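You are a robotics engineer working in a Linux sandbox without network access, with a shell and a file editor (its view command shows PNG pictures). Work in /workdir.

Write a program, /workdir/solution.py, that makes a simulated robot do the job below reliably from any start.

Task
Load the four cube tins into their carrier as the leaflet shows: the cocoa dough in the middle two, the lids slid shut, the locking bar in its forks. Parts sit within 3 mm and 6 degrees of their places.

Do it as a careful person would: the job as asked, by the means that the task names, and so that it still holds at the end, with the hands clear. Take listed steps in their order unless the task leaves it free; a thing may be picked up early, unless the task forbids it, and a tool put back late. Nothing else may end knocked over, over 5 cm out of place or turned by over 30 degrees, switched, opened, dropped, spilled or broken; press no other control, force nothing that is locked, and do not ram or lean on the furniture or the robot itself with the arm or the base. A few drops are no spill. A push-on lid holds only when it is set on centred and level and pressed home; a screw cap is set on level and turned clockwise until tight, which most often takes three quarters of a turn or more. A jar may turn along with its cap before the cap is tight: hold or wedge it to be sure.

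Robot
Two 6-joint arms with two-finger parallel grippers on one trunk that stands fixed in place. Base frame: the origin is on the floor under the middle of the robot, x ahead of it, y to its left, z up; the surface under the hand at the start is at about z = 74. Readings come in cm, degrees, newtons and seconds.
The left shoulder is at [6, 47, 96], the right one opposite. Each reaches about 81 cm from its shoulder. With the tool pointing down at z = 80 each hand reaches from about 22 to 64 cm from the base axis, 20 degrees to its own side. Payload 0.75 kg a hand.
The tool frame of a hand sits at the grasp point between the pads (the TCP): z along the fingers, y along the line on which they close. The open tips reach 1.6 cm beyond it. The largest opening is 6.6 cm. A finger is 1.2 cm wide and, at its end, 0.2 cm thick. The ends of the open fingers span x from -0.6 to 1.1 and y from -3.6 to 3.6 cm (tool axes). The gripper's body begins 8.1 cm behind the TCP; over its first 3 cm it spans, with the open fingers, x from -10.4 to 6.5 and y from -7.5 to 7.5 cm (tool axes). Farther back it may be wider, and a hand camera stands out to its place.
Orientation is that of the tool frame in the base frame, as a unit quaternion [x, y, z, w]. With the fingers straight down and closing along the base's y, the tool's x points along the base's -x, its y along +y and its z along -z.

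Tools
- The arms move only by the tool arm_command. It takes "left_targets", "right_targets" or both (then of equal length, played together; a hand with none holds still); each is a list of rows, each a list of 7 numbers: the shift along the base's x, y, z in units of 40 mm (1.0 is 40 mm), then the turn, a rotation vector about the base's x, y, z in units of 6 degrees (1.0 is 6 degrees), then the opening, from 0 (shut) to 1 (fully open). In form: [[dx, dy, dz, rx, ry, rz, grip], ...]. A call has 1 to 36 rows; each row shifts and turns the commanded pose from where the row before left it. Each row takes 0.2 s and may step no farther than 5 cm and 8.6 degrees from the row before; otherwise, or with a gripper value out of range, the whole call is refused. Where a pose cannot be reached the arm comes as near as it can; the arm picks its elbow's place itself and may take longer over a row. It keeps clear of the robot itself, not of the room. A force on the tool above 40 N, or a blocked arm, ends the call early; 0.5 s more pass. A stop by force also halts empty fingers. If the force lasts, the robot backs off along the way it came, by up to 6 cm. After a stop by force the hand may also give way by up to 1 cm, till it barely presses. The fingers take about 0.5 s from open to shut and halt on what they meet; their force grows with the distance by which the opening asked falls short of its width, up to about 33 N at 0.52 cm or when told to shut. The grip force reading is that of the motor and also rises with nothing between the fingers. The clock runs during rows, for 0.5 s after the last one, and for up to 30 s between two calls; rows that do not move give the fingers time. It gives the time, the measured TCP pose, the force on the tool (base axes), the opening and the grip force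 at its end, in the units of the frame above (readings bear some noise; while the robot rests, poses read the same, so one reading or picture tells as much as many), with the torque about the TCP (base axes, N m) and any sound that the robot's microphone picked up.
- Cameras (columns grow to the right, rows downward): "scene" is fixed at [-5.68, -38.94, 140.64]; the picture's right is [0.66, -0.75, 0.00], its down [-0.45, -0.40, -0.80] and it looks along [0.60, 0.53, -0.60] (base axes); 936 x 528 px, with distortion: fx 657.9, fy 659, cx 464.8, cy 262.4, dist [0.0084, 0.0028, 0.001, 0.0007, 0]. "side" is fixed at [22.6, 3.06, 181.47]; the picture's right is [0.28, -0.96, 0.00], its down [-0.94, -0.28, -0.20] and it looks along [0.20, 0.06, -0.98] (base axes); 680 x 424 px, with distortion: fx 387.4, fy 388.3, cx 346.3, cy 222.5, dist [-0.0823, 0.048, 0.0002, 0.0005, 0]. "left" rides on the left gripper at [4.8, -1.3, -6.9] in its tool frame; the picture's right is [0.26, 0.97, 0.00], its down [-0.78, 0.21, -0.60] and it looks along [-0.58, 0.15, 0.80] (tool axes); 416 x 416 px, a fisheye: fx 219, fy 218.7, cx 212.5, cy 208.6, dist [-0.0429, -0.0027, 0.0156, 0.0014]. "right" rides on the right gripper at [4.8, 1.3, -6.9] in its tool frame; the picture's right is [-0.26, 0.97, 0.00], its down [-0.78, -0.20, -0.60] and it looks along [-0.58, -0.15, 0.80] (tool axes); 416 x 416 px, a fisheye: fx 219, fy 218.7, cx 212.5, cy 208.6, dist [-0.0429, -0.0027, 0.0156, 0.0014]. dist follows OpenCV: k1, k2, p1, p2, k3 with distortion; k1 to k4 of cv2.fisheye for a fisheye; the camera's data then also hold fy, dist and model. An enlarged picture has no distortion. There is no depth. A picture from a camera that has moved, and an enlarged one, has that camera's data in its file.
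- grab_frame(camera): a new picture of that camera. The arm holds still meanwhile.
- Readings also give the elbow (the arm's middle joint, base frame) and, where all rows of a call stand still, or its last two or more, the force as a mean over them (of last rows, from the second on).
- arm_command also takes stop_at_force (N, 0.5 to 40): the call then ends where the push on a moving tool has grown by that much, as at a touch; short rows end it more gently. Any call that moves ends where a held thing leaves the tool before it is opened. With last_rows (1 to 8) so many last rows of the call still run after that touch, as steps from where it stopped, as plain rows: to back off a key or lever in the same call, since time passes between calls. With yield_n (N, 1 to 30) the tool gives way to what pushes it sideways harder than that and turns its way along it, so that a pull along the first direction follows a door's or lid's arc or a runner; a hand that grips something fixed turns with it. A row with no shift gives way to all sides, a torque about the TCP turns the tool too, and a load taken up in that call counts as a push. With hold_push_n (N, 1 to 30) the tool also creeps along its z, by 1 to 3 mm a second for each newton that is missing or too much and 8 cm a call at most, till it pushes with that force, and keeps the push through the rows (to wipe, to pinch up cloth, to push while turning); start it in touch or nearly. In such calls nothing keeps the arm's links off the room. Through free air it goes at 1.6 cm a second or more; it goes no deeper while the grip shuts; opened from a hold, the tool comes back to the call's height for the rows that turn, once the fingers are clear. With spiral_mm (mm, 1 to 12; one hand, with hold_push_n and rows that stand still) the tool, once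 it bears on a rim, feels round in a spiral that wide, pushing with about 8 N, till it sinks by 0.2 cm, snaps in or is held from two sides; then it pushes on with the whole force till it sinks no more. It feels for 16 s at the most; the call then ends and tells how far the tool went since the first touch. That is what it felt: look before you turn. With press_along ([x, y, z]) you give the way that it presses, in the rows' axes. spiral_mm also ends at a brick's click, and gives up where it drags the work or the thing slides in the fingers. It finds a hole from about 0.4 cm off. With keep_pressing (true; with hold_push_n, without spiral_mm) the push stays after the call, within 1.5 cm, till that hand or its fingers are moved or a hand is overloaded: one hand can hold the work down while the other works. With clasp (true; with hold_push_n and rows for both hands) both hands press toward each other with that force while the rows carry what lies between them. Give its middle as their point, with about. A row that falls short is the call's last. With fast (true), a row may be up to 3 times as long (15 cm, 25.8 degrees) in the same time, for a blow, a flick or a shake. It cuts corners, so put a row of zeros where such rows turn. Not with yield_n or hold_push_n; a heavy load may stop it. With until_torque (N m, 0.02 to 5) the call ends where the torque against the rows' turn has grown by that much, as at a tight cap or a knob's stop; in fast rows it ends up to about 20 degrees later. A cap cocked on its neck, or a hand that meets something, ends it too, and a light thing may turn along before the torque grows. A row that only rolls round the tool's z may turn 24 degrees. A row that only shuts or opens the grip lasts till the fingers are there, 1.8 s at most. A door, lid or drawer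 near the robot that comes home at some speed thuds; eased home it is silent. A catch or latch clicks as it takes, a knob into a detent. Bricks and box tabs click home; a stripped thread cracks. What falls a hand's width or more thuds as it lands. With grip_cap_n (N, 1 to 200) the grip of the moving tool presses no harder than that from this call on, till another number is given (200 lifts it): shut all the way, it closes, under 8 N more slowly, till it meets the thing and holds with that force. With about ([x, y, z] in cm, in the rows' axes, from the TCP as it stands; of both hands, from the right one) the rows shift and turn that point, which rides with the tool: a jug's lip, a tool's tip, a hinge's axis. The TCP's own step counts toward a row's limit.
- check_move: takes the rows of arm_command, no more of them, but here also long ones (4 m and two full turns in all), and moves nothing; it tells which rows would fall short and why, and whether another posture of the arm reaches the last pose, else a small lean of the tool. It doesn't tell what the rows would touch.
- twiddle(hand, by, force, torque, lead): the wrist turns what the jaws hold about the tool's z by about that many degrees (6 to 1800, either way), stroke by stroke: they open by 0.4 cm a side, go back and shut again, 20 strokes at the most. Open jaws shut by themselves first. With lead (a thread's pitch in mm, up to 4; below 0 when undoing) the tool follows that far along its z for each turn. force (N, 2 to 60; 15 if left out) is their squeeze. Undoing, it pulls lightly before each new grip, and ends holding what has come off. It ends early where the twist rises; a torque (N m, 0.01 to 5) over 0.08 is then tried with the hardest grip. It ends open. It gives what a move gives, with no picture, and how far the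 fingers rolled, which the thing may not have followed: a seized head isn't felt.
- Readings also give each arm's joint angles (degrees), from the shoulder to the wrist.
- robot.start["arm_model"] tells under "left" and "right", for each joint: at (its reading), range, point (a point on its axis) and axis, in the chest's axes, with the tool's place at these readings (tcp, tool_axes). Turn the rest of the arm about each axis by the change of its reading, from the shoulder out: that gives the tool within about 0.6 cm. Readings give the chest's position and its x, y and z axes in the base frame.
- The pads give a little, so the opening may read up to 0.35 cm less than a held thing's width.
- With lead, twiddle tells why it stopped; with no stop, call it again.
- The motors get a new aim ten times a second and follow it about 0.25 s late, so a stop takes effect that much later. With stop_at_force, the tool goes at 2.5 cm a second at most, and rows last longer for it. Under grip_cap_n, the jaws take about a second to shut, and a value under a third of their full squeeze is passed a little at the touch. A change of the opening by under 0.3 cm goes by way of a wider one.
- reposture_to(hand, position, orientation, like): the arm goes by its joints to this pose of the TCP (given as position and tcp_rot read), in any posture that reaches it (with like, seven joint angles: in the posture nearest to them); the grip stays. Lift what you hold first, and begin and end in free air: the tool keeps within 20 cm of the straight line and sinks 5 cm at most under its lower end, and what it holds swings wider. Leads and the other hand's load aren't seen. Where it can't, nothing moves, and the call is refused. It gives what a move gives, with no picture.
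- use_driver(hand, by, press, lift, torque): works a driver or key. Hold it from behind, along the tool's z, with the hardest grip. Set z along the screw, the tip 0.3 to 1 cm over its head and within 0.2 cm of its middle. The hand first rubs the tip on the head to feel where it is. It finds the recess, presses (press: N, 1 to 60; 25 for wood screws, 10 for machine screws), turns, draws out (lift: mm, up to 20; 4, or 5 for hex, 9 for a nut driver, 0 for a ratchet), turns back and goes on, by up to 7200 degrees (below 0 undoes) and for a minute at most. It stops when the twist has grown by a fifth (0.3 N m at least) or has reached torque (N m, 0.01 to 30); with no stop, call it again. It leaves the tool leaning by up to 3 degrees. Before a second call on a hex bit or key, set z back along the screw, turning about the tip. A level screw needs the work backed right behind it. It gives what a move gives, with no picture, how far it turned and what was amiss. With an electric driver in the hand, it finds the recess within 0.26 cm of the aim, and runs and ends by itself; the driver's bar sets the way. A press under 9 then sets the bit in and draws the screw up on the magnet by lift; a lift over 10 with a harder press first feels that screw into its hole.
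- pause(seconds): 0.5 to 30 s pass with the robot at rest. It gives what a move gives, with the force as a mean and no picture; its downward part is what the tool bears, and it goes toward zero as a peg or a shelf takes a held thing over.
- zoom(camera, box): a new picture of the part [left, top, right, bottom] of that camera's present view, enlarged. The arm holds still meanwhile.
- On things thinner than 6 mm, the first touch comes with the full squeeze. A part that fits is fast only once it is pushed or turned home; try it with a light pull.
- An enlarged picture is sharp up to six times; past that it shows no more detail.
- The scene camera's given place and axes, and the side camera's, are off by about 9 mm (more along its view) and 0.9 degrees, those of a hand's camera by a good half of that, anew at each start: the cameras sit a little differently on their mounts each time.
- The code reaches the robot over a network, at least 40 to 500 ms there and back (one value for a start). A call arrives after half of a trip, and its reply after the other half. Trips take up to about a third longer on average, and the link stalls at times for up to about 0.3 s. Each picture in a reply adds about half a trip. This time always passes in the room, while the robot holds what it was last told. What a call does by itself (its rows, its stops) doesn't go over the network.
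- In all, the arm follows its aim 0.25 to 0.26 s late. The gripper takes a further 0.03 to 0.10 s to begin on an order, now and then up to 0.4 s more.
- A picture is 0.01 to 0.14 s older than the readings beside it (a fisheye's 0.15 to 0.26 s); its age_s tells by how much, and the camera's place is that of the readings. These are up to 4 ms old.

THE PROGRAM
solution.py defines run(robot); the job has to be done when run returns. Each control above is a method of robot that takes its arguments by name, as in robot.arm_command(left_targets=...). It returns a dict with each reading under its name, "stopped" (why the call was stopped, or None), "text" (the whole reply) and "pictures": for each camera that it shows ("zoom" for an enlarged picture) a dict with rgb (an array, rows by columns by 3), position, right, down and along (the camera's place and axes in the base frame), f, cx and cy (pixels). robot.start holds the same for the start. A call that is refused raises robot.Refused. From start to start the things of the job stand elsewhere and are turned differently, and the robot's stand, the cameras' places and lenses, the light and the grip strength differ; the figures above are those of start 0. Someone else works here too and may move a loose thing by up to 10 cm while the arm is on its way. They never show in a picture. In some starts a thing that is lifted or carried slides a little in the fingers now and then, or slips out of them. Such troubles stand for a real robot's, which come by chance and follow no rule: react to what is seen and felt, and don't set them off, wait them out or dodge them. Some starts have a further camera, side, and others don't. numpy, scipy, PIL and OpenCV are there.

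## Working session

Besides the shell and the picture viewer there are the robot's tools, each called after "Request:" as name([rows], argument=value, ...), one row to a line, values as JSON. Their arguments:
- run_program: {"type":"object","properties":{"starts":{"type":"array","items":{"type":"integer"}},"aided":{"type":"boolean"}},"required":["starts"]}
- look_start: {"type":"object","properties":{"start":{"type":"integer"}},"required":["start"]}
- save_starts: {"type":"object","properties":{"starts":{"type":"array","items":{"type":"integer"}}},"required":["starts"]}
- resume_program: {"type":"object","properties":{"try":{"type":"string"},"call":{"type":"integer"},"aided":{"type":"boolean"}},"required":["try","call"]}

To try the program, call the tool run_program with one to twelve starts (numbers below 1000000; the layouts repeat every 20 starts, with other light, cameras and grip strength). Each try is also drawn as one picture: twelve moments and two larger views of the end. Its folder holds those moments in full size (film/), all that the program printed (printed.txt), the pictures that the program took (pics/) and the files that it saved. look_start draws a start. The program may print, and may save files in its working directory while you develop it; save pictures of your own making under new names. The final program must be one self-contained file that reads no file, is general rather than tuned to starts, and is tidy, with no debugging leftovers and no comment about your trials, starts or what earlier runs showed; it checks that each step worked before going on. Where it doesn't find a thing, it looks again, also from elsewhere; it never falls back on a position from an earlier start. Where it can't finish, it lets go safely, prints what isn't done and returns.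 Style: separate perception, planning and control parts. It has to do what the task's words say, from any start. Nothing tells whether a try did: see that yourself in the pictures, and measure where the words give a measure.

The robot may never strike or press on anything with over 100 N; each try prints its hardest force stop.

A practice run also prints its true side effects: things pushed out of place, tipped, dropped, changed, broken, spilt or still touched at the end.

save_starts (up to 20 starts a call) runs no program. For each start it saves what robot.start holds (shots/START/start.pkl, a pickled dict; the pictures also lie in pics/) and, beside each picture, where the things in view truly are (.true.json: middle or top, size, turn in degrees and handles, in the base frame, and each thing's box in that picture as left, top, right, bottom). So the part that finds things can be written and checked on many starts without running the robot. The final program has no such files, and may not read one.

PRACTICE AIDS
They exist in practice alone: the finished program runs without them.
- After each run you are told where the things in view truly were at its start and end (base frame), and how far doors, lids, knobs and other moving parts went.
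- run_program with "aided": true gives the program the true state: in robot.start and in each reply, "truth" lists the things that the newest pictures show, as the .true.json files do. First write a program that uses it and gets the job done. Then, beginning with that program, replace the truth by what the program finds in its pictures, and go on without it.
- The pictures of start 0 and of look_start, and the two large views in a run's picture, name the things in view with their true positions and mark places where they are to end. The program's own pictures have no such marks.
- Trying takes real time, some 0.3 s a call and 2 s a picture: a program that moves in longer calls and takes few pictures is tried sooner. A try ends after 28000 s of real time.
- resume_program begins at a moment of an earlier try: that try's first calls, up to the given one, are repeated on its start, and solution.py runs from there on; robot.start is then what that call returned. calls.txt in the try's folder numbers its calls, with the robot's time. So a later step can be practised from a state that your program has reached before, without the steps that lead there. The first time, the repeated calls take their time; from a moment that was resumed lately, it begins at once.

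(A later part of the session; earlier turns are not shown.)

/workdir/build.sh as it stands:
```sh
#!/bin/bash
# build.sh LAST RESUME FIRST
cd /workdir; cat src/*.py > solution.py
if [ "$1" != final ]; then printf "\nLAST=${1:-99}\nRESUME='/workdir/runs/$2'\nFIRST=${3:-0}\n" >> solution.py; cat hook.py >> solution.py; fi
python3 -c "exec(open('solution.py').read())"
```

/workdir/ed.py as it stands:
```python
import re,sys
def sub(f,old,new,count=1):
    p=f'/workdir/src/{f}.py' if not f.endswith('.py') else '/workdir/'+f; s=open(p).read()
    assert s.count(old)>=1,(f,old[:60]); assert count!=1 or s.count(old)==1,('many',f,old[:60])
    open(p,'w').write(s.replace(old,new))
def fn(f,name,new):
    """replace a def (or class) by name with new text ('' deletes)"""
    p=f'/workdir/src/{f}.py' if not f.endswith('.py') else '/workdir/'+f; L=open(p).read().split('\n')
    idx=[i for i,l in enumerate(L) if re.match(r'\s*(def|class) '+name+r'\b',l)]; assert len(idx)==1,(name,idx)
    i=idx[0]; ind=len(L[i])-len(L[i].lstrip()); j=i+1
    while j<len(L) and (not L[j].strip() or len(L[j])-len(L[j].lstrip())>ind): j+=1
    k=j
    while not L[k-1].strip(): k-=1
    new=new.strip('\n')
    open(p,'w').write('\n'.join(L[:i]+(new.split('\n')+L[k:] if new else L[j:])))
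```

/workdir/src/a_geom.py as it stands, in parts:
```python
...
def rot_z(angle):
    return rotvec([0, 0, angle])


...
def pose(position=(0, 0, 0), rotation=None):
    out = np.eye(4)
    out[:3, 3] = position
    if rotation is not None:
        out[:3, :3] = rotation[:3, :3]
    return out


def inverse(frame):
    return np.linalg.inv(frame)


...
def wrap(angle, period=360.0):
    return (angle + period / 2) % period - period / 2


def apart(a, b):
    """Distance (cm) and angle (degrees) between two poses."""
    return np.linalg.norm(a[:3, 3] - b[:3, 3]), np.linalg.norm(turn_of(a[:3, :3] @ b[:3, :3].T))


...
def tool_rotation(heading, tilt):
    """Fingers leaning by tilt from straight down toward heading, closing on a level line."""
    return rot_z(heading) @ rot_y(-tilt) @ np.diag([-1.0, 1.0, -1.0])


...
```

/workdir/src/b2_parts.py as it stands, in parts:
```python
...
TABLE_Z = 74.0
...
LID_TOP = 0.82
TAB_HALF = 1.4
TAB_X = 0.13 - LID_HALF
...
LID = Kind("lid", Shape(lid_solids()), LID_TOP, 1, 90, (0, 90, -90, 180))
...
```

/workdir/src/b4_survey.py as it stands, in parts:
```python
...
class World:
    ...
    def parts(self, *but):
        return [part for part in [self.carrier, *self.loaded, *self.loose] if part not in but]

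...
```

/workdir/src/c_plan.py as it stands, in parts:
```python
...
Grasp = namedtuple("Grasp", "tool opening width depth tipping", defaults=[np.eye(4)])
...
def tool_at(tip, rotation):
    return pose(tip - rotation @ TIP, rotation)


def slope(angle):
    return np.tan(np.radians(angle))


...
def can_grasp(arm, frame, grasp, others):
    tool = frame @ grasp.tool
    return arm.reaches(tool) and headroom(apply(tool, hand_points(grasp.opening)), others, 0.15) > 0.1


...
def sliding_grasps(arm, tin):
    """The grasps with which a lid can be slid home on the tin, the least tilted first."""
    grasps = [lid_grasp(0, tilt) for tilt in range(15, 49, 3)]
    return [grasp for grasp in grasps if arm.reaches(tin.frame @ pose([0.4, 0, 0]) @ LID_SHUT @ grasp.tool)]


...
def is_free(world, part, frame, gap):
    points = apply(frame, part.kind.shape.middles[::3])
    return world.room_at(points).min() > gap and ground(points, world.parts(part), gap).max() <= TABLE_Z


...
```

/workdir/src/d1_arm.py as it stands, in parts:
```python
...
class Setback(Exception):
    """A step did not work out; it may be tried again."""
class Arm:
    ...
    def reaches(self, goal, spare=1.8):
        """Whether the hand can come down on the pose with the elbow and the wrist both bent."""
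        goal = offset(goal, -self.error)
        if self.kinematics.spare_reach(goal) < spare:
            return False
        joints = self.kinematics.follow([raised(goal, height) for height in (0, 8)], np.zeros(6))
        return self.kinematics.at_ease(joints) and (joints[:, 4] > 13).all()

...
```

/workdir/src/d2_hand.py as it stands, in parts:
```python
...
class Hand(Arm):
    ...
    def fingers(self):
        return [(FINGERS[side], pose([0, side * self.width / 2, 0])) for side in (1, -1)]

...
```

```bash
cd /workdir && cat > e1.py <<'EOF'
from ed import *
fn('c_plan','lid_grasp','''
def lid_grasp(side, tilt):
    """By the tab: by its two edges from behind (side 0), or by its faces, which turns the lid square to the fingers."""
    height = LID_TOP + 0.3 + 0.48 * np.sin(np.radians(abs(tilt)))
    tool = tool_at([0.1 + 0.6 * slope(tilt), 0, height], tool_rotation(0, tilt))
    frame = pose([TAB_X, 0, 0], rot_z(side)) @ tool
    if side == 0:
        return Grasp(frame, 5.0, 2 * TAB_HALF, 1.7)
    return Grasp(frame, 3.2, 0.26, 1.7, pose([TAB_X, 0, 0], rot_z(wrap(side, 90))) @ pose([-TAB_X, 0, 0]))
''')
fn('c_plan','choose_relay','''
def choose_relay(giver, taker, world, tin):
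    """A lid, the giver's grasp, and a free place to which it can bring the lid for the taker."""
    lids = sorted((part for part in world.loose if part.kind is LID),
                  key=lambda lid: np.linalg.norm(lid.frame[:3, 3] - taker.kinematics.shoulder))
    places = [pose([x, y, TABLE_Z], rot_z(yaw)) for x in range(30, 56, 2) for y in range(-14, 14, 2)
              for yaw in (-15, -30, -45)]
    grasps = [lid_grasp(side, tilt) for sides in ((90, 0, -90), (65, -65, 115, -115)) for tilt in range(10, 46, 5) for side in sides]
    for taking, lid in itertools.product(sliding_grasps(taker, tin), lids):
        others = world.parts(lid)
        free = [place for place in places if taker.reaches(place @ taking.tool, 3.0) and is_free(world, lid, place, 1.5)]
        free.sort(key=lambda place: np.dot(apart(place, lid.frame), [1, 0.05]))
        for grasp in grasps:
            if can_grasp(giver, lid.frame, grasp, others):
                for place in free:
                    if can_grasp(giver, place @ inverse(grasp.tipping), grasp, others) and can_grasp(taker, place, taking, others):
                        return lid, grasp, place
    raise Setback("no lid can be handed over")
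''')
EOF
python3 e1.py; OMP_NUM_THREADS=1 OPENBLAS_NUM_THREADS=1 python3 t35.py | grep -v '(15, 0)$'; ./build.sh 5
```

```text
(no output)
```

Request:
run_program(starts=[4,6,8,13,14], aided=true)

```text
start 4: the program ran to its end; ended at 562 s after 285 calls; force stops 0; side effects: none; picture: runs/032_start4/film.png
truly, at the start (base frame, cm): tin carrier middle [62.6, 16.8, 77.2], turned -89.0 degrees; cube tin middle [41.7, 39.1, 76.7], turned -106.0 degrees; frozen plain dough roll middle [49.0, 27.9, 76.4], turned -110.0 degrees; sliding lid middle [45.8, -5.2, 75.4], turned -119.0 degrees; cube tin middle [40.5, 50.9, 76.7], turned -123.0 degrees; frozen cocoa dough roll middle [44.3, 14.7, 76.4], turned -40.0 degrees; sliding lid middle [46.4, -16.0, 75.4], turned -68.0 degrees; cube tin middle [50.6, 39.2, 76.7], turned -88.0 degrees; frozen cocoa dough roll middle [41.9, 8.1, 76.4], turned 30.0 degrees; sliding lid middle [58.0, -5.7, 75.4], turned -94.0 degrees; cube tin middle [64.7, 48.3, 76.7], turned -54.0 degrees; frozen plain dough roll middle [46.6, 21.3, 76.4], turned 100.0 degrees; sliding lid middle [62.8, -16.8, 75.4], turned -113.0 degrees; locking bar middle [69.8, 24.3, 74.8], turned -88.0 degrees; dough tray middle [45.4, 18.0, 74.4], turned -110.0 degrees; valve cage middle [46.5, -28.5, 75.5], turned -90.0 degrees
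truly, at the end (base frame, cm): tin carrier middle [60.0, 18.2, 77.2], turned -96.0 degrees; cube tin middle [60.1, 14.4, 77.1], turned -95.0 degrees; frozen plain dough roll middle [59.5, 6.6, 76.7], turned -119.0 degrees; sliding lid middle [45.8, -5.2, 75.4], turned -119.0 degrees; cube tin middle [59.4, 6.8, 77.1], turned -96.0 degrees; frozen cocoa dough roll middle [44.3, 14.7, 76.4], turned -40.0 degrees; sliding lid middle [46.4, -16.0, 75.4], turned -68.0 degrees; cube tin middle [60.9, 22.0, 77.1], turned -96.0 degrees; frozen cocoa dough roll middle [41.9, 8.1, 76.4], turned 30.0 degrees; sliding lid middle [58.0, -5.7, 75.4], turned -94.0 degrees; cube tin middle [61.6, 29.5, 77.1], turned -95.0 degrees; frozen plain dough roll middle [46.6, 21.3, 76.4], turned 100.0 degrees; sliding lid middle [62.8, -16.8, 75.4], turned -113.0 degrees; locking bar middle [35.2, 22.9, 74.8], turned -89.0 degrees; dough tray middle [45.4, 18.0, 74.4], turned -110.0 degrees; leaflet middle [82.8, 14.7, 87.3], turned -88.0 degrees

start 6: the program ran to its end; ended at 406 s after 204 calls; force stops 0; side effects: none; picture: runs/032_start6/film.png
truly, at the start (base frame, cm): tin carrier middle [61.1, 16.8, 77.2], turned -93.0 degrees; cube tin middle [35.4, 30.6, 76.7], turned -89.0 degrees; frozen plain dough roll middle [46.4, 25.4, 76.4], turned -96.0 degrees; sliding lid middle [41.1, -6.2, 75.4], turned -95.0 degrees; cube tin middle [48.5, 42.4, 76.7], turned -93.0 degrees; frozen cocoa dough roll middle [45.0, 11.5, 76.4], turned -26.0 degrees; sliding lid middle [39.5, -15.6, 75.4], turned -101.0 degrees; cube tin middle [61.3, 39.1, 76.7], turned -92.0 degrees; frozen cocoa dough roll middle [44.3, 4.5, 76.4], turned 44.0 degrees; sliding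 lid middle [52.7, -6.9, 75.4], turned -94.0 degrees; cube tin middle [64.1, 54.3, 76.7], turned -76.0 degrees; frozen plain dough roll middle [45.7, 18.4, 76.4], turned 114.0 degrees; sliding lid middle [66.4, -17.2, 75.4], turned -105.0 degrees; locking bar middle [69.5, 14.4, 74.8], turned -87.0 degrees; dough tray middle [45.3, 14.9, 74.4], turned -96.0 degrees; valve cage middle [46.5, -28.5, 75.5], turned -90.0 degrees
truly, at the end (base frame, cm): tin carrier middle [61.0, 16.9, 77.2], turned -92.0 degrees; cube tin middle [61.0, 5.5, 77.1], turned 178.0 degrees; frozen plain dough roll middle [61.1, 5.5, 76.7], turned -144.0 degrees; sliding lid middle [41.1, -6.2, 75.4], turned -95.0 degrees; cube tin middle [61.6, 20.7, 77.1], turned -92.0 degrees; frozen cocoa dough roll middle [45.0, 11.5, 76.4], turned -26.0 degrees; sliding lid middle [39.5, -15.6, 75.4], turned -101.0 degrees; cube tin middle [61.3, 13.1, 77.1], turned -92.0 degrees; frozen cocoa dough roll middle [44.3, 4.5, 76.4], turned 44.0 degrees; sliding lid middle [52.7, -6.9, 75.4], turned -94.0 degrees; cube tin middle [61.9, 28.3, 77.1], turned -92.0 degrees; frozen plain dough roll middle [45.7, 18.4, 76.4], turned 114.0 degrees; sliding lid middle [66.4, -17.2, 75.4], turned -105.0 degrees; locking bar middle [54.9, 44.8, 74.8], turned -90.0 degrees; dough tray middle [45.3, 14.9, 74.4], turned -96.0 degrees; leaflet middle [83.6, 17.0, 87.3], turned -92.0 degrees

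start 8: the program ran to its end; ended at 500 s after 231 calls; force stops 0; side effects: none; picture: runs/032_start8/film.png
truly, at the start (base frame, cm): tin carrier middle [62.1, 16.4, 77.2], turned -89.0 degrees; cube tin middle [44.4, 40.4, 76.7], turned -82.0 degrees; frozen plain dough roll middle [44.8, 26.6, 76.4], turned -105.0 degrees; sliding lid middle [41.7, -5.4, 75.4], turned -98.0 degrees; cube tin middle [40.2, 51.0, 76.7], turned -118.0 degrees; frozen cocoa dough roll middle [41.2, 13.1, 76.4], turned -35.0 degrees; sliding lid middle [38.3, -15.2, 75.4], turned -66.0 degrees; cube tin middle [59.0, 40.8, 76.7], turned -73.0 degrees; frozen cocoa dough roll middle [39.5, 6.3, 76.4], turned 35.0 degrees; sliding lid middle [66.1, -9.6, 75.4], turned -75.0 degrees; cube tin middle [56.1, 50.0, 76.7], turned -108.0 degrees; frozen plain dough roll middle [43.0, 19.8, 76.4], turned 105.0 degrees; sliding lid middle [57.3, -10.3, 75.4], turned -89.0 degrees; locking bar middle [69.3, 13.2, 74.8], turned -89.0 degrees; valve cage middle [46.5, -28.5, 75.5], turned -90.0 degrees; valve ball middle [48.5, -36.1, 75.5], turned -90.0 degrees
truly, at the end (base frame, cm): tin carrier middle [59.7, 17.4, 77.2], turned -93.0 degrees; cube tin middle [60.0, 13.7, 77.1], turned -93.0 degrees; frozen plain dough roll middle [59.6, 5.9, 76.7], turned -109.0 degrees; sliding lid middle [41.7, -5.4, 75.4], turned -98.0 degrees; cube tin middle [59.5, 6.1, 77.1], turned -93.0 degrees; frozen cocoa dough roll middle [41.2, 13.1, 76.4], turned -35.0 degrees; sliding lid middle [38.3, -15.2, 75.4], turned -66.0 degrees; cube tin middle [60.9, 28.8, 77.1], turned -93.0 degrees; frozen cocoa dough roll middle [39.5, 6.3, 76.4], turned 35.0 degrees; sliding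 lid middle [66.1, -9.6, 75.4], turned -75.0 degrees; cube tin middle [60.5, 21.2, 77.1], turned -93.0 degrees; frozen plain dough roll middle [43.0, 19.8, 76.4], turned 105.0 degrees; sliding lid middle [57.3, -10.3, 75.4], turned -89.0 degrees; locking bar middle [52.9, 22.0, 74.8], turned -88.0 degrees; dough tray middle [42.1, 16.5, 74.4], turned -105.0 degrees; leaflet middle [83.3, 21.5, 87.3], turned -88.0 degrees

start 13: the program ran to its end; ended at 465 s after 160 calls; force stops 0; side effects: none; picture: runs/032_start13/film.png
truly, at the start (base frame, cm): tin carrier middle [62.0, 17.2, 77.2], turned -88.0 degrees; cube tin middle [44.6, 38.0, 76.7], turned -63.0 degrees; frozen plain dough roll middle [44.1, 26.2, 76.4], turned -97.0 degrees; sliding lid middle [39.5, -5.9, 75.4], turned -103.0 degrees; cube tin middle [45.6, 48.4, 76.7], turned -74.0 degrees; frozen cocoa dough roll middle [42.4, 12.3, 76.4], turned -27.0 degrees; sliding lid middle [40.4, -15.0, 75.4], turned -92.0 degrees; cube tin middle [64.5, 40.5, 76.7], turned -79.0 degrees; frozen cocoa dough roll middle [41.5, 5.4, 76.4], turned 43.0 degrees; sliding lid middle [51.4, -5.7, 75.4], turned -84.0 degrees; cube tin middle [56.9, 51.4, 76.7], turned -114.0 degrees; frozen plain dough roll middle [43.2, 19.3, 76.4], turned 113.0 degrees; sliding lid middle [66.8, -10.0, 75.4], turned -67.0 degrees; locking bar middle [70.1, 17.5, 74.8], turned -87.0 degrees; dough tray middle [42.8, 15.8, 74.4], turned -97.0 degrees; valve cage middle [46.5, -28.5, 75.5], turned -90.0 degrees
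truly, at the end (base frame, cm): tin carrier middle [59.5, 18.0, 77.2], turned -95.0 degrees; cube tin middle [44.6, 38.0, 76.7], turned -63.0 degrees; frozen plain dough roll middle [44.1, 26.2, 76.4], turned -97.0 degrees; sliding lid middle [39.5, -5.9, 75.4], turned -103.0 degrees; cube tin middle [45.6, 48.4, 76.7], turned -74.0 degrees; frozen cocoa dough roll middle [42.4, 12.3, 76.4], turned -27.0 degrees; sliding lid middle [40.4, -15.0, 75.4], turned -92.0 degrees; cube tin middle [64.5, 40.5, 76.7], turned -79.0 degrees; frozen cocoa dough roll middle [41.5, 5.4, 76.4], turned 43.0 degrees; sliding lid middle [51.4, -5.7, 75.4], turned -84.0 degrees; cube tin middle [56.9, 51.4, 76.7], turned -114.0 degrees; frozen plain dough roll middle [43.2, 19.3, 76.4], turned 113.0 degrees; sliding lid middle [66.8, -10.0, 75.4], turned -67.0 degrees; locking bar middle [70.1, 17.5, 74.8], turned -87.0 degrees; valve cage middle [46.5, -28.5, 75.5], turned -90.0 degrees; filling spout middle [45.9, -40.7, 76.7], turned -90.0 degrees

start 14: the program ran to its end; ended at 513 s after 224 calls; force stops 0; side effects: none; picture: runs/032_start14/film.png
truly, at the start (base frame, cm): tin carrier middle [62.6, 17.1, 77.2], turned -87.0 degrees; cube tin middle [40.6, 40.1, 76.7], turned -73.0 degrees; frozen plain dough roll middle [37.2, 29.2, 76.4], turned -74.0 degrees; sliding lid middle [47.7, -2.3, 75.4], turned -96.0 degrees; cube tin middle [47.6, 54.0, 76.7], turned -79.0 degrees; frozen cocoa dough roll middle [41.1, 15.8, 76.4], turned -4.0 degrees; sliding lid middle [38.0, -9.3, 75.4], turned -118.0 degrees; cube tin middle [58.4, 39.7, 76.7], turned -84.0 degrees; frozen cocoa dough roll middle [43.1, 9.1, 76.4], turned 66.0 degrees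; sliding lid middle [59.4, -5.8, 75.4], turned -81.0 degrees; cube tin middle [59.7, 51.8, 76.7], turned -84.0 degrees; frozen plain dough roll middle [39.2, 22.5, 76.4], turned 136.0 degrees; sliding lid middle [49.7, -11.0, 75.4], turned -91.0 degrees; locking bar middle [70.4, 22.5, 74.8], turned -90.0 degrees; dough tray middle [40.1, 19.2, 74.4], turned -74.0 degrees; valve cage middle [46.5, -28.5, 75.5], turned -90.0 degrees
truly, at the end (base frame, cm): tin carrier middle [56.5, 15.8, 77.2], turned -87.0 degrees; cube tin middle [57.6, 4.5, 77.1], turned 3.0 degrees; frozen plain dough roll middle [57.6, 4.4, 76.7], turned -113.0 degrees; sliding lid middle [47.7, -2.3, 75.4], turned -96.0 degrees; cube tin middle [57.2, 12.0, 77.1], turned -87.0 degrees; frozen cocoa dough roll middle [41.1, 15.8, 76.4], turned -4.0 degrees; sliding lid middle [38.0, -9.3, 75.4], turned -118.0 degrees; cube tin middle [56.8, 19.6, 77.1], turned -87.0 degrees; frozen cocoa dough roll middle [43.1, 9.1, 76.4], turned 66.0 degrees; sliding lid middle [59.4, -5.8, 75.4], turned -81.0 degrees; cube tin middle [56.4, 27.2, 77.1], turned -87.0 degrees; frozen plain dough roll middle [39.2, 22.5, 76.4], turned 136.0 degrees; sliding lid middle [49.7, -11.0, 75.4], turned -91.0 degrees; locking bar middle [47.9, 25.7, 74.8], turned -84.0 degrees; leaflet middle [82.9, 12.9, 87.3], turned -90.0 degrees; dough tray middle [40.1, 19.2, 74.4], turned -74.0 degrees
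```

```bash
cd /workdir && ./sb 032; grep -h 'survey\|BAR\|CONFIRM.*roll' runs/032*/log.txt | tr -s ' ' | cut -c1-120
```

```text
start4 24 : missing [] [-0.96 1.47 -0.77] [-0.74 2.23 -1.19] | 62 draw_carrier: missing [] [-1.07 1.43 -0.47] [-0.54 2.59 -1.49] | 106 fetch_bar: missing [] [-1.07 1.43 -0.47] [-0.71 2.43 -1.66]
start6 24 : missing [] [ 2.30 -0.48 -2.69] [-1.71 -0.44 0.28] | 78 fetch_bar: missing [] [ 2.23 -0.71 -2.61] [-1.87 -0.43 0.79]
start8 24 : missing [] [-1.90 0.96 1.39] [-0.08 0.68 -1.82] | 74 fetch_bar: missing [] [-2.05 0.76 1.86] [-0.10 0.66 -1.92] | 112 draw_carrier: missing [] [-2.05 0.76 1.86] [-0.14 0.69 -1.94]
start13 24 : missing [] [ 0.81 0.39 -0.31] [-1.02 -0.74 -2.07] | 64 draw_carrier: missing ['plain roll'] [ 0.79 0.23 -0.06] [-0.90 -0.53 -2.22] | 64 draw_carrier: not all parts are seen | 88 draw_carrier: missing ['tin'] [ 0.79 0.23 -0.06] [-0.90 -0.53 -2.28] | 88 draw_carrier: not all parts are seen | 112 draw_carrier: missing ['plain roll'] [ 0.79 0.23 -0.06] [-0.87 -0.58 -2.57] | 112 draw_carrier: not all parts are seen | 136 draw_carrier: missing ['plain roll'] [ 0.79 0.23 -0.06] [-0.86 -0.53 -2.60] | 136 draw_carrier: not all parts are seen | 160 draw_carrier: missing ['tin'] [ 0.79 0.23 -0.06] [-0.86 -0.53 -2.60] | 160 draw_carrier: not all parts are seen | 160 draw_carrier: == end 465.2 534
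start14 24 : missing [] [-2.49 -1.07 -2.25] [-0.34 1.37 0.06] | 27 draw_carrier: carrier is not where it was | 51 draw_carrier: missing [] [-2.50 -1.38 -2.42] [-0.52 1.88 0.60] | 97 fetch_bar: missing [] [-2.50 -1.38 -2.42] [-0.48 2.05 0.64]
[ 24] survey missing [] [ 0.81 0.39 -0.31] [-1.02 -0.74 -2.07]
[ 64] survey missing ['plain roll'] [ 0.79 0.23 -0.06] [-0.90 -0.53 -2.22]
[ 88] survey missing ['tin'] [ 0.79 0.23 -0.06] [-0.90 -0.53 -2.28]
[112] survey missing ['plain roll'] [ 0.79 0.23 -0.06] [-0.87 -0.58 -2.57]
[136] survey missing ['plain roll'] [ 0.79 0.23 -0.06] [-0.86 -0.53 -2.60]
[160] survey missing ['tin'] [ 0.79 0.23 -0.06] [-0.86 -0.53 -2.60]
[ 24] survey missing [] [-2.49 -1.07 -2.25] [-0.34 1.37 0.06]
[ 51] survey missing [] [-2.50 -1.38 -2.42] [-0.52 1.88 0.60]
[ 66] BAR 20 26 [48.00 26.00] 5.0 [56.56 16.15]
[ 97] survey missing [] [-2.50 -1.38 -2.42] [-0.48 2.05 0.64]
[224] CONFIRM plain roll [-0.03 -0.04 0.00 0.01 0.00 -0.00] 0.72 true [-0.01 -0.10 -0.40] 0
[ 24] survey missing [] [-0.96 1.47 -0.77] [-0.74 2.23 -1.19]
[ 62] survey missing [] [-1.07 1.43 -0.47] [-0.54 2.59 -1.49]
[ 75] BAR 30 18 [35.00 23.00] 0.0 [60.34 18.25]
[106] survey missing [] [-1.07 1.43 -0.47] [-0.71 2.43 -1.66]
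[235] CONFIRM plain roll [ 0.27 -0.36 0.00 0.00 0.00 -0.00] 0.77 true [ 0.34 -0.37 -0.40] 0
[242] CONFIRM plain roll [ 0.27 -0.33 -0.00 0.00 0.00 0.00] 0.7 true [ 0.45 -0.46 -0.40] 0
[248] CONFIRM plain roll [ 0.21 -0.25 0.01 0.00 0.00 0.00] 0.63 true [ 0.34 -0.37 -0.30] 5
[252] CONFIRM plain roll [ 0.00 0.00 -0.00 -0.00 -0.00 -0.00] 0.0 true [ 0.23 -0.28 -0.20] 6
[254] CONFIRM plain roll [ 0.33 -0.32 0.00 0.00 0.00 -0.00] 0.74 true [ 0.34 -0.37 -0.40] 0
[261] CONFIRM plain roll [ 0.21 -0.24 0.00 0.00 0.00 0.00] 0.71 true [ 0.34 -0.37 -0.40] 0
[267] CONFIRM plain roll [ 0.13 -0.16 0.00 0.00 0.00 0.00] 0.66 true [ 0.33 -0.27 -0.40] 1
[270] CONFIRM plain roll [ 0.07 -0.09 0.00 0.00 0.00 0.00] 0.65 true [ 0.22 -0.18 -0.40] 2
[272] CONFIRM plain roll [ 0.11 -0.10 0.00 0.00 0.00 -0.00] 0.7 true [ 0.22 -0.18 -0.40] 2
[274] CONFIRM plain roll [ 0.06 -0.05 0.00 0.00 -0.00 -0.00] 0.65 true [ 0.22 -0.18 -0.30] 2
[276] CONFIRM plain roll [ 0.14 -0.14 0.00 0.00 0.00 -0.00] 0.72 true [ 0.12 -0.19 -0.40] 0
[283] CONFIRM plain roll [ 0.02 -0.08 -0.00 -0.00 0.00 0.00] 0.74 true [ 0.12 -0.19 -0.40] 0
[285] CONFIRM plain roll [ 0.14 -0.07 0.01 0.01 0.00 -0.00] 0.7 true [ 0.12 -0.19 -0.40] 0
[ 24] survey missing [] [ 2.30 -0.48 -2.69] [-1.71 -0.44 0.28]
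[ 47] BAR 30 30 [55.00 45.00] 0.0 [61.63 16.71]
[ 78] survey missing [] [ 2.23 -0.71 -2.61] [-1.87 -0.43 0.79]
[204] CONFIRM plain roll [ 0.02 0.00 0.01 0.01 0.00 -0.00] 0.62 true [ 0.10 0.00 -0.40] 0
[ 24] survey missing [] [-1.90 0.96 1.39] [-0.08 0.68 -1.82]
[ 43] BAR 35 32 [53.00 22.00] 0.0 [62.34 16.60]
[ 74] survey missing [] [-2.05 0.76 1.86] [-0.10 0.66 -1.92]
[112] survey missing [] [-2.05 0.76 1.86] [-0.14 0.69 -1.94]
[231] CONFIRM plain roll [ 0.07 -0.09 0.00 0.01 0.00 -0.00] 0.7 true [ 0.11 -0.19 -0.40] 0
```

```bash
cd /workdir && ls && wc -l src/* && cat build.sh hook.py sb sm lg
```

```text
__pycache__
build.sh
dev.py
e1.py
ed.py
err_031_start12.pkl
err_031_start15.pkl
err_031_start16.pkl
err_031_start9.pkl
exp7.py
exp8.py
hook.py
lg
lib.py
mont.py
old
pics
runs
sb
shapefit.py
shots
sm
solution.py
src
src_028
start0
survey.pkl
t10.py
t11.py
t12.py
t13.py
t14.py
t15.py
t16.py
t17.py
t18.py
t20.py
t21.py
t22.py
t23.py
t24.py
t25.py
t26.py
t27.py
t28.py
t29.py
t30.py
t31.py
t32.py
t33.py
t34.py
t35.py
t36.py
tr.py
v.py
  218 src/a_geom.py
  232 src/b1_shape.py
  130 src/b2_parts.py
  166 src/b3_sight.py
  137 src/b4_survey.py
  208 src/c_plan.py
  156 src/d1_arm.py
  171 src/d2_hand.py
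  231 src/e_job.py
 1649 total
#!/bin/bash
# build.sh LAST RESUME FIRST
cd /workdir; cat src/*.py > solution.py
if [ "$1" != final ]; then printf "\nLAST=${1:-99}\nRESUME='/workdir/runs/$2'\nFIRST=${3:-0}\n" >> solution.py; cat hook.py >> solution.py; fi
python3 -c "exec(open('solution.py').read())"


# ---- development harness ----
import pickle, time, traceback, json, os, sys
sys.path.insert(0,'/workdir')
import dev as _dev
from PIL import Image as _Image
np.set_printoptions(precision=2,suppress=True,linewidth=220,floatmode='fixed')
_K={k.name:k for k in (CARRIER,TIN,LID,PLAIN,COCOA,BAR)}
_OBJ={**{n:k for n,k in _K.items()},**{n+'.shape':k.shape for n,k in _K.items()},'F1':FINGERS[1],'F-1':FINGERS[-1]}
class _P(pickle.Pickler):
    def persistent_id(s,o):
        if isinstance(o,_Robot): return 'robot'
        if isinstance(o,type) and globals().get(o.__name__) is o and o is not Rotation: return 'class:'+o.__name__
        if isinstance(o,(Kind,Shape)): return next((n for n,k in _OBJ.items() if k is o),None)
def _load(f,robot=None):
    class U(pickle.Unpickler):
        def persistent_load(s,i): return robot if i=='robot' else globals()[i[6:]] if i.startswith('class:') else _OBJ[i]
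    return U(open(f,'rb')).load()
_S=dict(n=0,t=0,truth=None,t0=time.time())
def log(*a):
    a=tuple(str(x)[:70] if isinstance(x,Exception) else x for x in a)
    a+=_S.pop('extra',())
    with open('log.txt','a') as f: print(f"[{_S['n']:3d}]",*[round(x,2) if isinstance(x,float) else x for x in a],file=f)
def _true(part,frame=None):
    frame=part.frame if frame is None else frame; key={'plain roll':'plain','cocoa roll':'cocoa','tin':'cube tin'}.get(part.kind.name,part.kind.name)
    c=[t for t in _S['truth'] or [] if key in t['name']]
    return min(c,key=lambda t:np.hypot(*(t['centre'][:2]-frame[:2,3]))) if c else None
def _rel(h,part):
    a,b=_true(part),_true(h.load,h.tool@h.hold)
    if not(a and b): return ()
    return 'true',apply(inverse(pose([*a['centre'][:2],a['foot_top_z'][0]],rot_z(yaw_of(part.frame)))),np.array(b['centre'])-[0,0,b['size'][2]/2]),b['tilt']
class _Robot:
    def __init__(s,r): s.r=r; s.start=r.start
    def __getattr__(s,name):
        def call(**k):
            r=getattr(s.r,name)(**k); _S['n']+=1; _S['t']=r.get('time_s',_S['t']); _S['last']=r
            if r.get('pictures'):
                _S['pic']=list(r['pictures'].values())[0]
                if r.get('truth'):
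                    _S['truth']=r['truth']; open('truth.jsonl','a').write(json.dumps([_S['n'],r['truth']])+'\n')
            if r.get('stopped'): log('STOPPED',r['stopped'][:90],r['left_force'])
            for key in r:
                if 'sound' in key or 'heard' in key: log('SOUND',r[key])
            return r
        return call
def _wrap(cls,name,after):
    f=getattr(cls,name)
    def g(self,*a,**k):
        r=f(self,*a,**k); after(self,r,*a,**k); return r
    setattr(cls,name,g)
def _looked(h,s,*a,**k):
    s.n=_S['n']; s.fixes=[]
    os.makedirs('s',exist_ok=True)
    _P(open(f's/{s.n:03d}.pkl','wb')).dump(dict(pic={k:v for k,v in _S['pic'].items() if k!='rgb'},hand={k:v for k,v in h.__dict__.items() if k not in('kinematics','world')},kin=h.kinematics,parts=(h.world.carrier,h.world.loaded,h.world.loose),truth=_S['truth']))
    _Image.fromarray(s.view.rgb).save(f's/{s.n:03d}.png')
def _tracked(h,s,part,*a,**k):
    f=next(f for f in s.fixes if f.error is h.error)
    if h.load and h.load.kind is LID and part.kind is CARRIER: part=min((p for p in h.world.loaded if p.kind is TIN),key=lambda p:apart(p.frame,h.tool)[0])
    _P(open(f's/{s.n:03d}.fit','wb')).dump(([(h.load.kind,inverse(h.mount)@h.hold)] if h.load else [])+[(p.kind,inverse(h.tool@h.mount)@p.frame) for p in h.world.parts() if p.root is part.root and p is not h.load])
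    log(h.side[0],'track',part.kind.name,'{%.1f %.1f %.1f'%(*part.frame[:2,3],yaw_of(part.frame)),'sh %.2f de'%f.shown,(h.error-h.usual_error)[2:5],'} %.2f'%f.support,
        *(('load',difference(inverse(part.frame)@h.tool@h.hold,np.eye(4)),'%.2f'%getattr(s,'gs',0),*_rel(h,part)) if h.load else ('tip',apply(inverse(part.frame)@h.tool,TIP))))
_wrap(Hand,'look',_looked); _wrap(Hand,'track',_tracked)
_wrap(Sight,'locate',lambda s,r,*a,**k: s.fixes.append(r) if hasattr(s,'fixes') else None)
_gauge=gauge
def gauge(part,spread,sights,others):
    r=_gauge(part,spread,sights,others); _S['gs']=r[1]
    for s in sights: _P(open(f's/{s.n:03d}.fit','wb')).dump([(part.kind,inverse(s.camera())@r[0])]); s.gs=r[1]
    a=_true(part); b=min((t for t in _S['truth'] or [] if t['name']=='cube tin'),key=lambda t:np.hypot(*(t['centre'][:2]-part.frame[:2,3])),default=None)
    if a and b and part.kind in (LID,PLAIN,COCOA): _S['extra']=('true',rot_z(-yaw_of(part.frame))@(np.array(a['centre'])-b['centre']),a['tilt'])
    return r
def _gr(s,r,kind,hold,*a,**k):
    s.gs=r[1]; d=apply(inverse(r[0]),TIP)-apply(inverse(hold),TIP); t=difference(r[0],hold)[3:]
    if r[2] or r[1]<.45: log('  HOLD',kind.name,'dtip',d,'turn',t,'%.2f'%r[1])
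_wrap(Sight,'grasped',_gr)
_wrap(Arm,'grip',lambda h,r,*a,**k: log(h.side[0],'grip',float(a[0]),'->',h.width))
def _wb(job,r):
    h=job.left; log('  bar',r[0],r[1],'%.2f'%_S['gs'],*_rel(h,job.world.carrier))
_wrap(Job,'watch_bar',_wb)
_sb=Job.steer_bar
def _steer(job,ends,*a,**k): log('steer',ends[0],ends[1]); return _sb(job,ends,*a,**k)
Job.steer_bar=_steer
class _Done(Exception): pass
def _next(job,r):
    _P(open(f'state{_S["n"]}.pkl','wb')).dump((0,job)); log('==',r[0].__name__,r[1] if isinstance(r[1],int) else '','t',_S['t'],'real',round(time.time()-_S['t0']))
    if len(job.world.loaded)>=LAST or _S['n']>1300: raise _Done
_wrap(Job,'next_step',_next)
_afresh=Job.start_afresh
def _sv(job):
    if not _S.pop('skip',0): _afresh(job)
Job.start_afresh=_sv
_wrap(Job,'survey',lambda job,r: log('survey missing',[k.name for k in job.world.missing()],job.left.offsets[3:],job.right.offsets[3:]))
def run(robot):
    robot=_Robot(robot)
    if robot.start['time_s']>0: job=_load(RESUME,robot)[1]; _S['skip']=not FIRST; _S['n']=int(RESUME.split('state')[-1][:-4])
    else: job=Job(robot)
    try:
        job.work(); log('== end',_S['t'],round(time.time()-_S['t0']))
    except _Done: pass
    except Exception:
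        log('EXC',[(f.name,f.lineno) for f in traceback.extract_tb(sys.exc_info()[2])][2:],repr(sys.exc_info()[1])); print(sys.exc_info()[1])
#!/usr/bin/env python3
"""sb runprefix: setbacks per start"""
import sys,glob,re
for d in sorted(glob.glob('/workdir/runs/'+sys.argv[1]+'*'),key=lambda d:int(d.split('start')[-1])):
    out=[]; step=''
    for l in open(d+'/log.txt'):
        m=re.match(r'\[ *(\d+)\] (.*)',l)
        if not m: continue
        n,t=m[1],m[2]
        if t.startswith('== ') and 'end' not in t: step=t[3:].split(' t ')[0].replace('load_','').replace(' ','')
        if re.search(r'SETBACK|EXC|SOUND|missing \[.+\]|== end|NOT DONE|LOST',t): out.append(f"{n} {step}: "+re.sub(r' +',' ',t.replace('SETBACK ','').replace('the ','').replace('survey ',''))[:200])
    print(d.split('_')[-1],' | '.join(out))
#!/bin/bash
for d in /workdir/runs/$1*; do /workdir/lg $(basename $d)/ | grep -v 'tip \[.*\]$\|grip\|== load\|== close\|== fetch\|missing \[\]' | grep -v "${2:-zzzz}" | cut -c1-170; done
#!/usr/bin/env python3
"""lg [run] [from to] : brief log, or full for a range of calls"""
import sys,glob,re
a=sys.argv[1:]; import os; d="/workdir/runs/"+a[0].rstrip("/"); d=d if os.path.isdir(d) else sorted(glob.glob(d+"*"))[-1]
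L=[re.sub(r' +',' ',l.rstrip()).replace('[ ','[').replace(' track','') for l in open(d+'/log.txt')]
L=[re.sub(r'(?<![\d])0\.','.',l) for l in L]
print(d[14:])
if len(a)>1:
    n=0
    for l in L:
        m=re.match(r'\[(\d+)\]',l); n=int(m[1]) if m else n
        if int(a[1])<=n<=int(a[2]): print(l if len(a)>3 else re.sub(r'\{.*\} ','',l))
else:
    k=0; key=lambda l:(l.split('] ',1)[-1].split('{')[0],'load' in l) if '{' in l else None
    for l,m in zip(L,L[1:]+['']):
        k+=1
        if key(l) and key(l)==key(m): continue
        if not re.search(r'grip [1-9]|\^\^|^ File|^ r=f|^ step\(',l): print(re.sub(r'\{.*\}',f'x{k}',l)[:200])
        k=0
```

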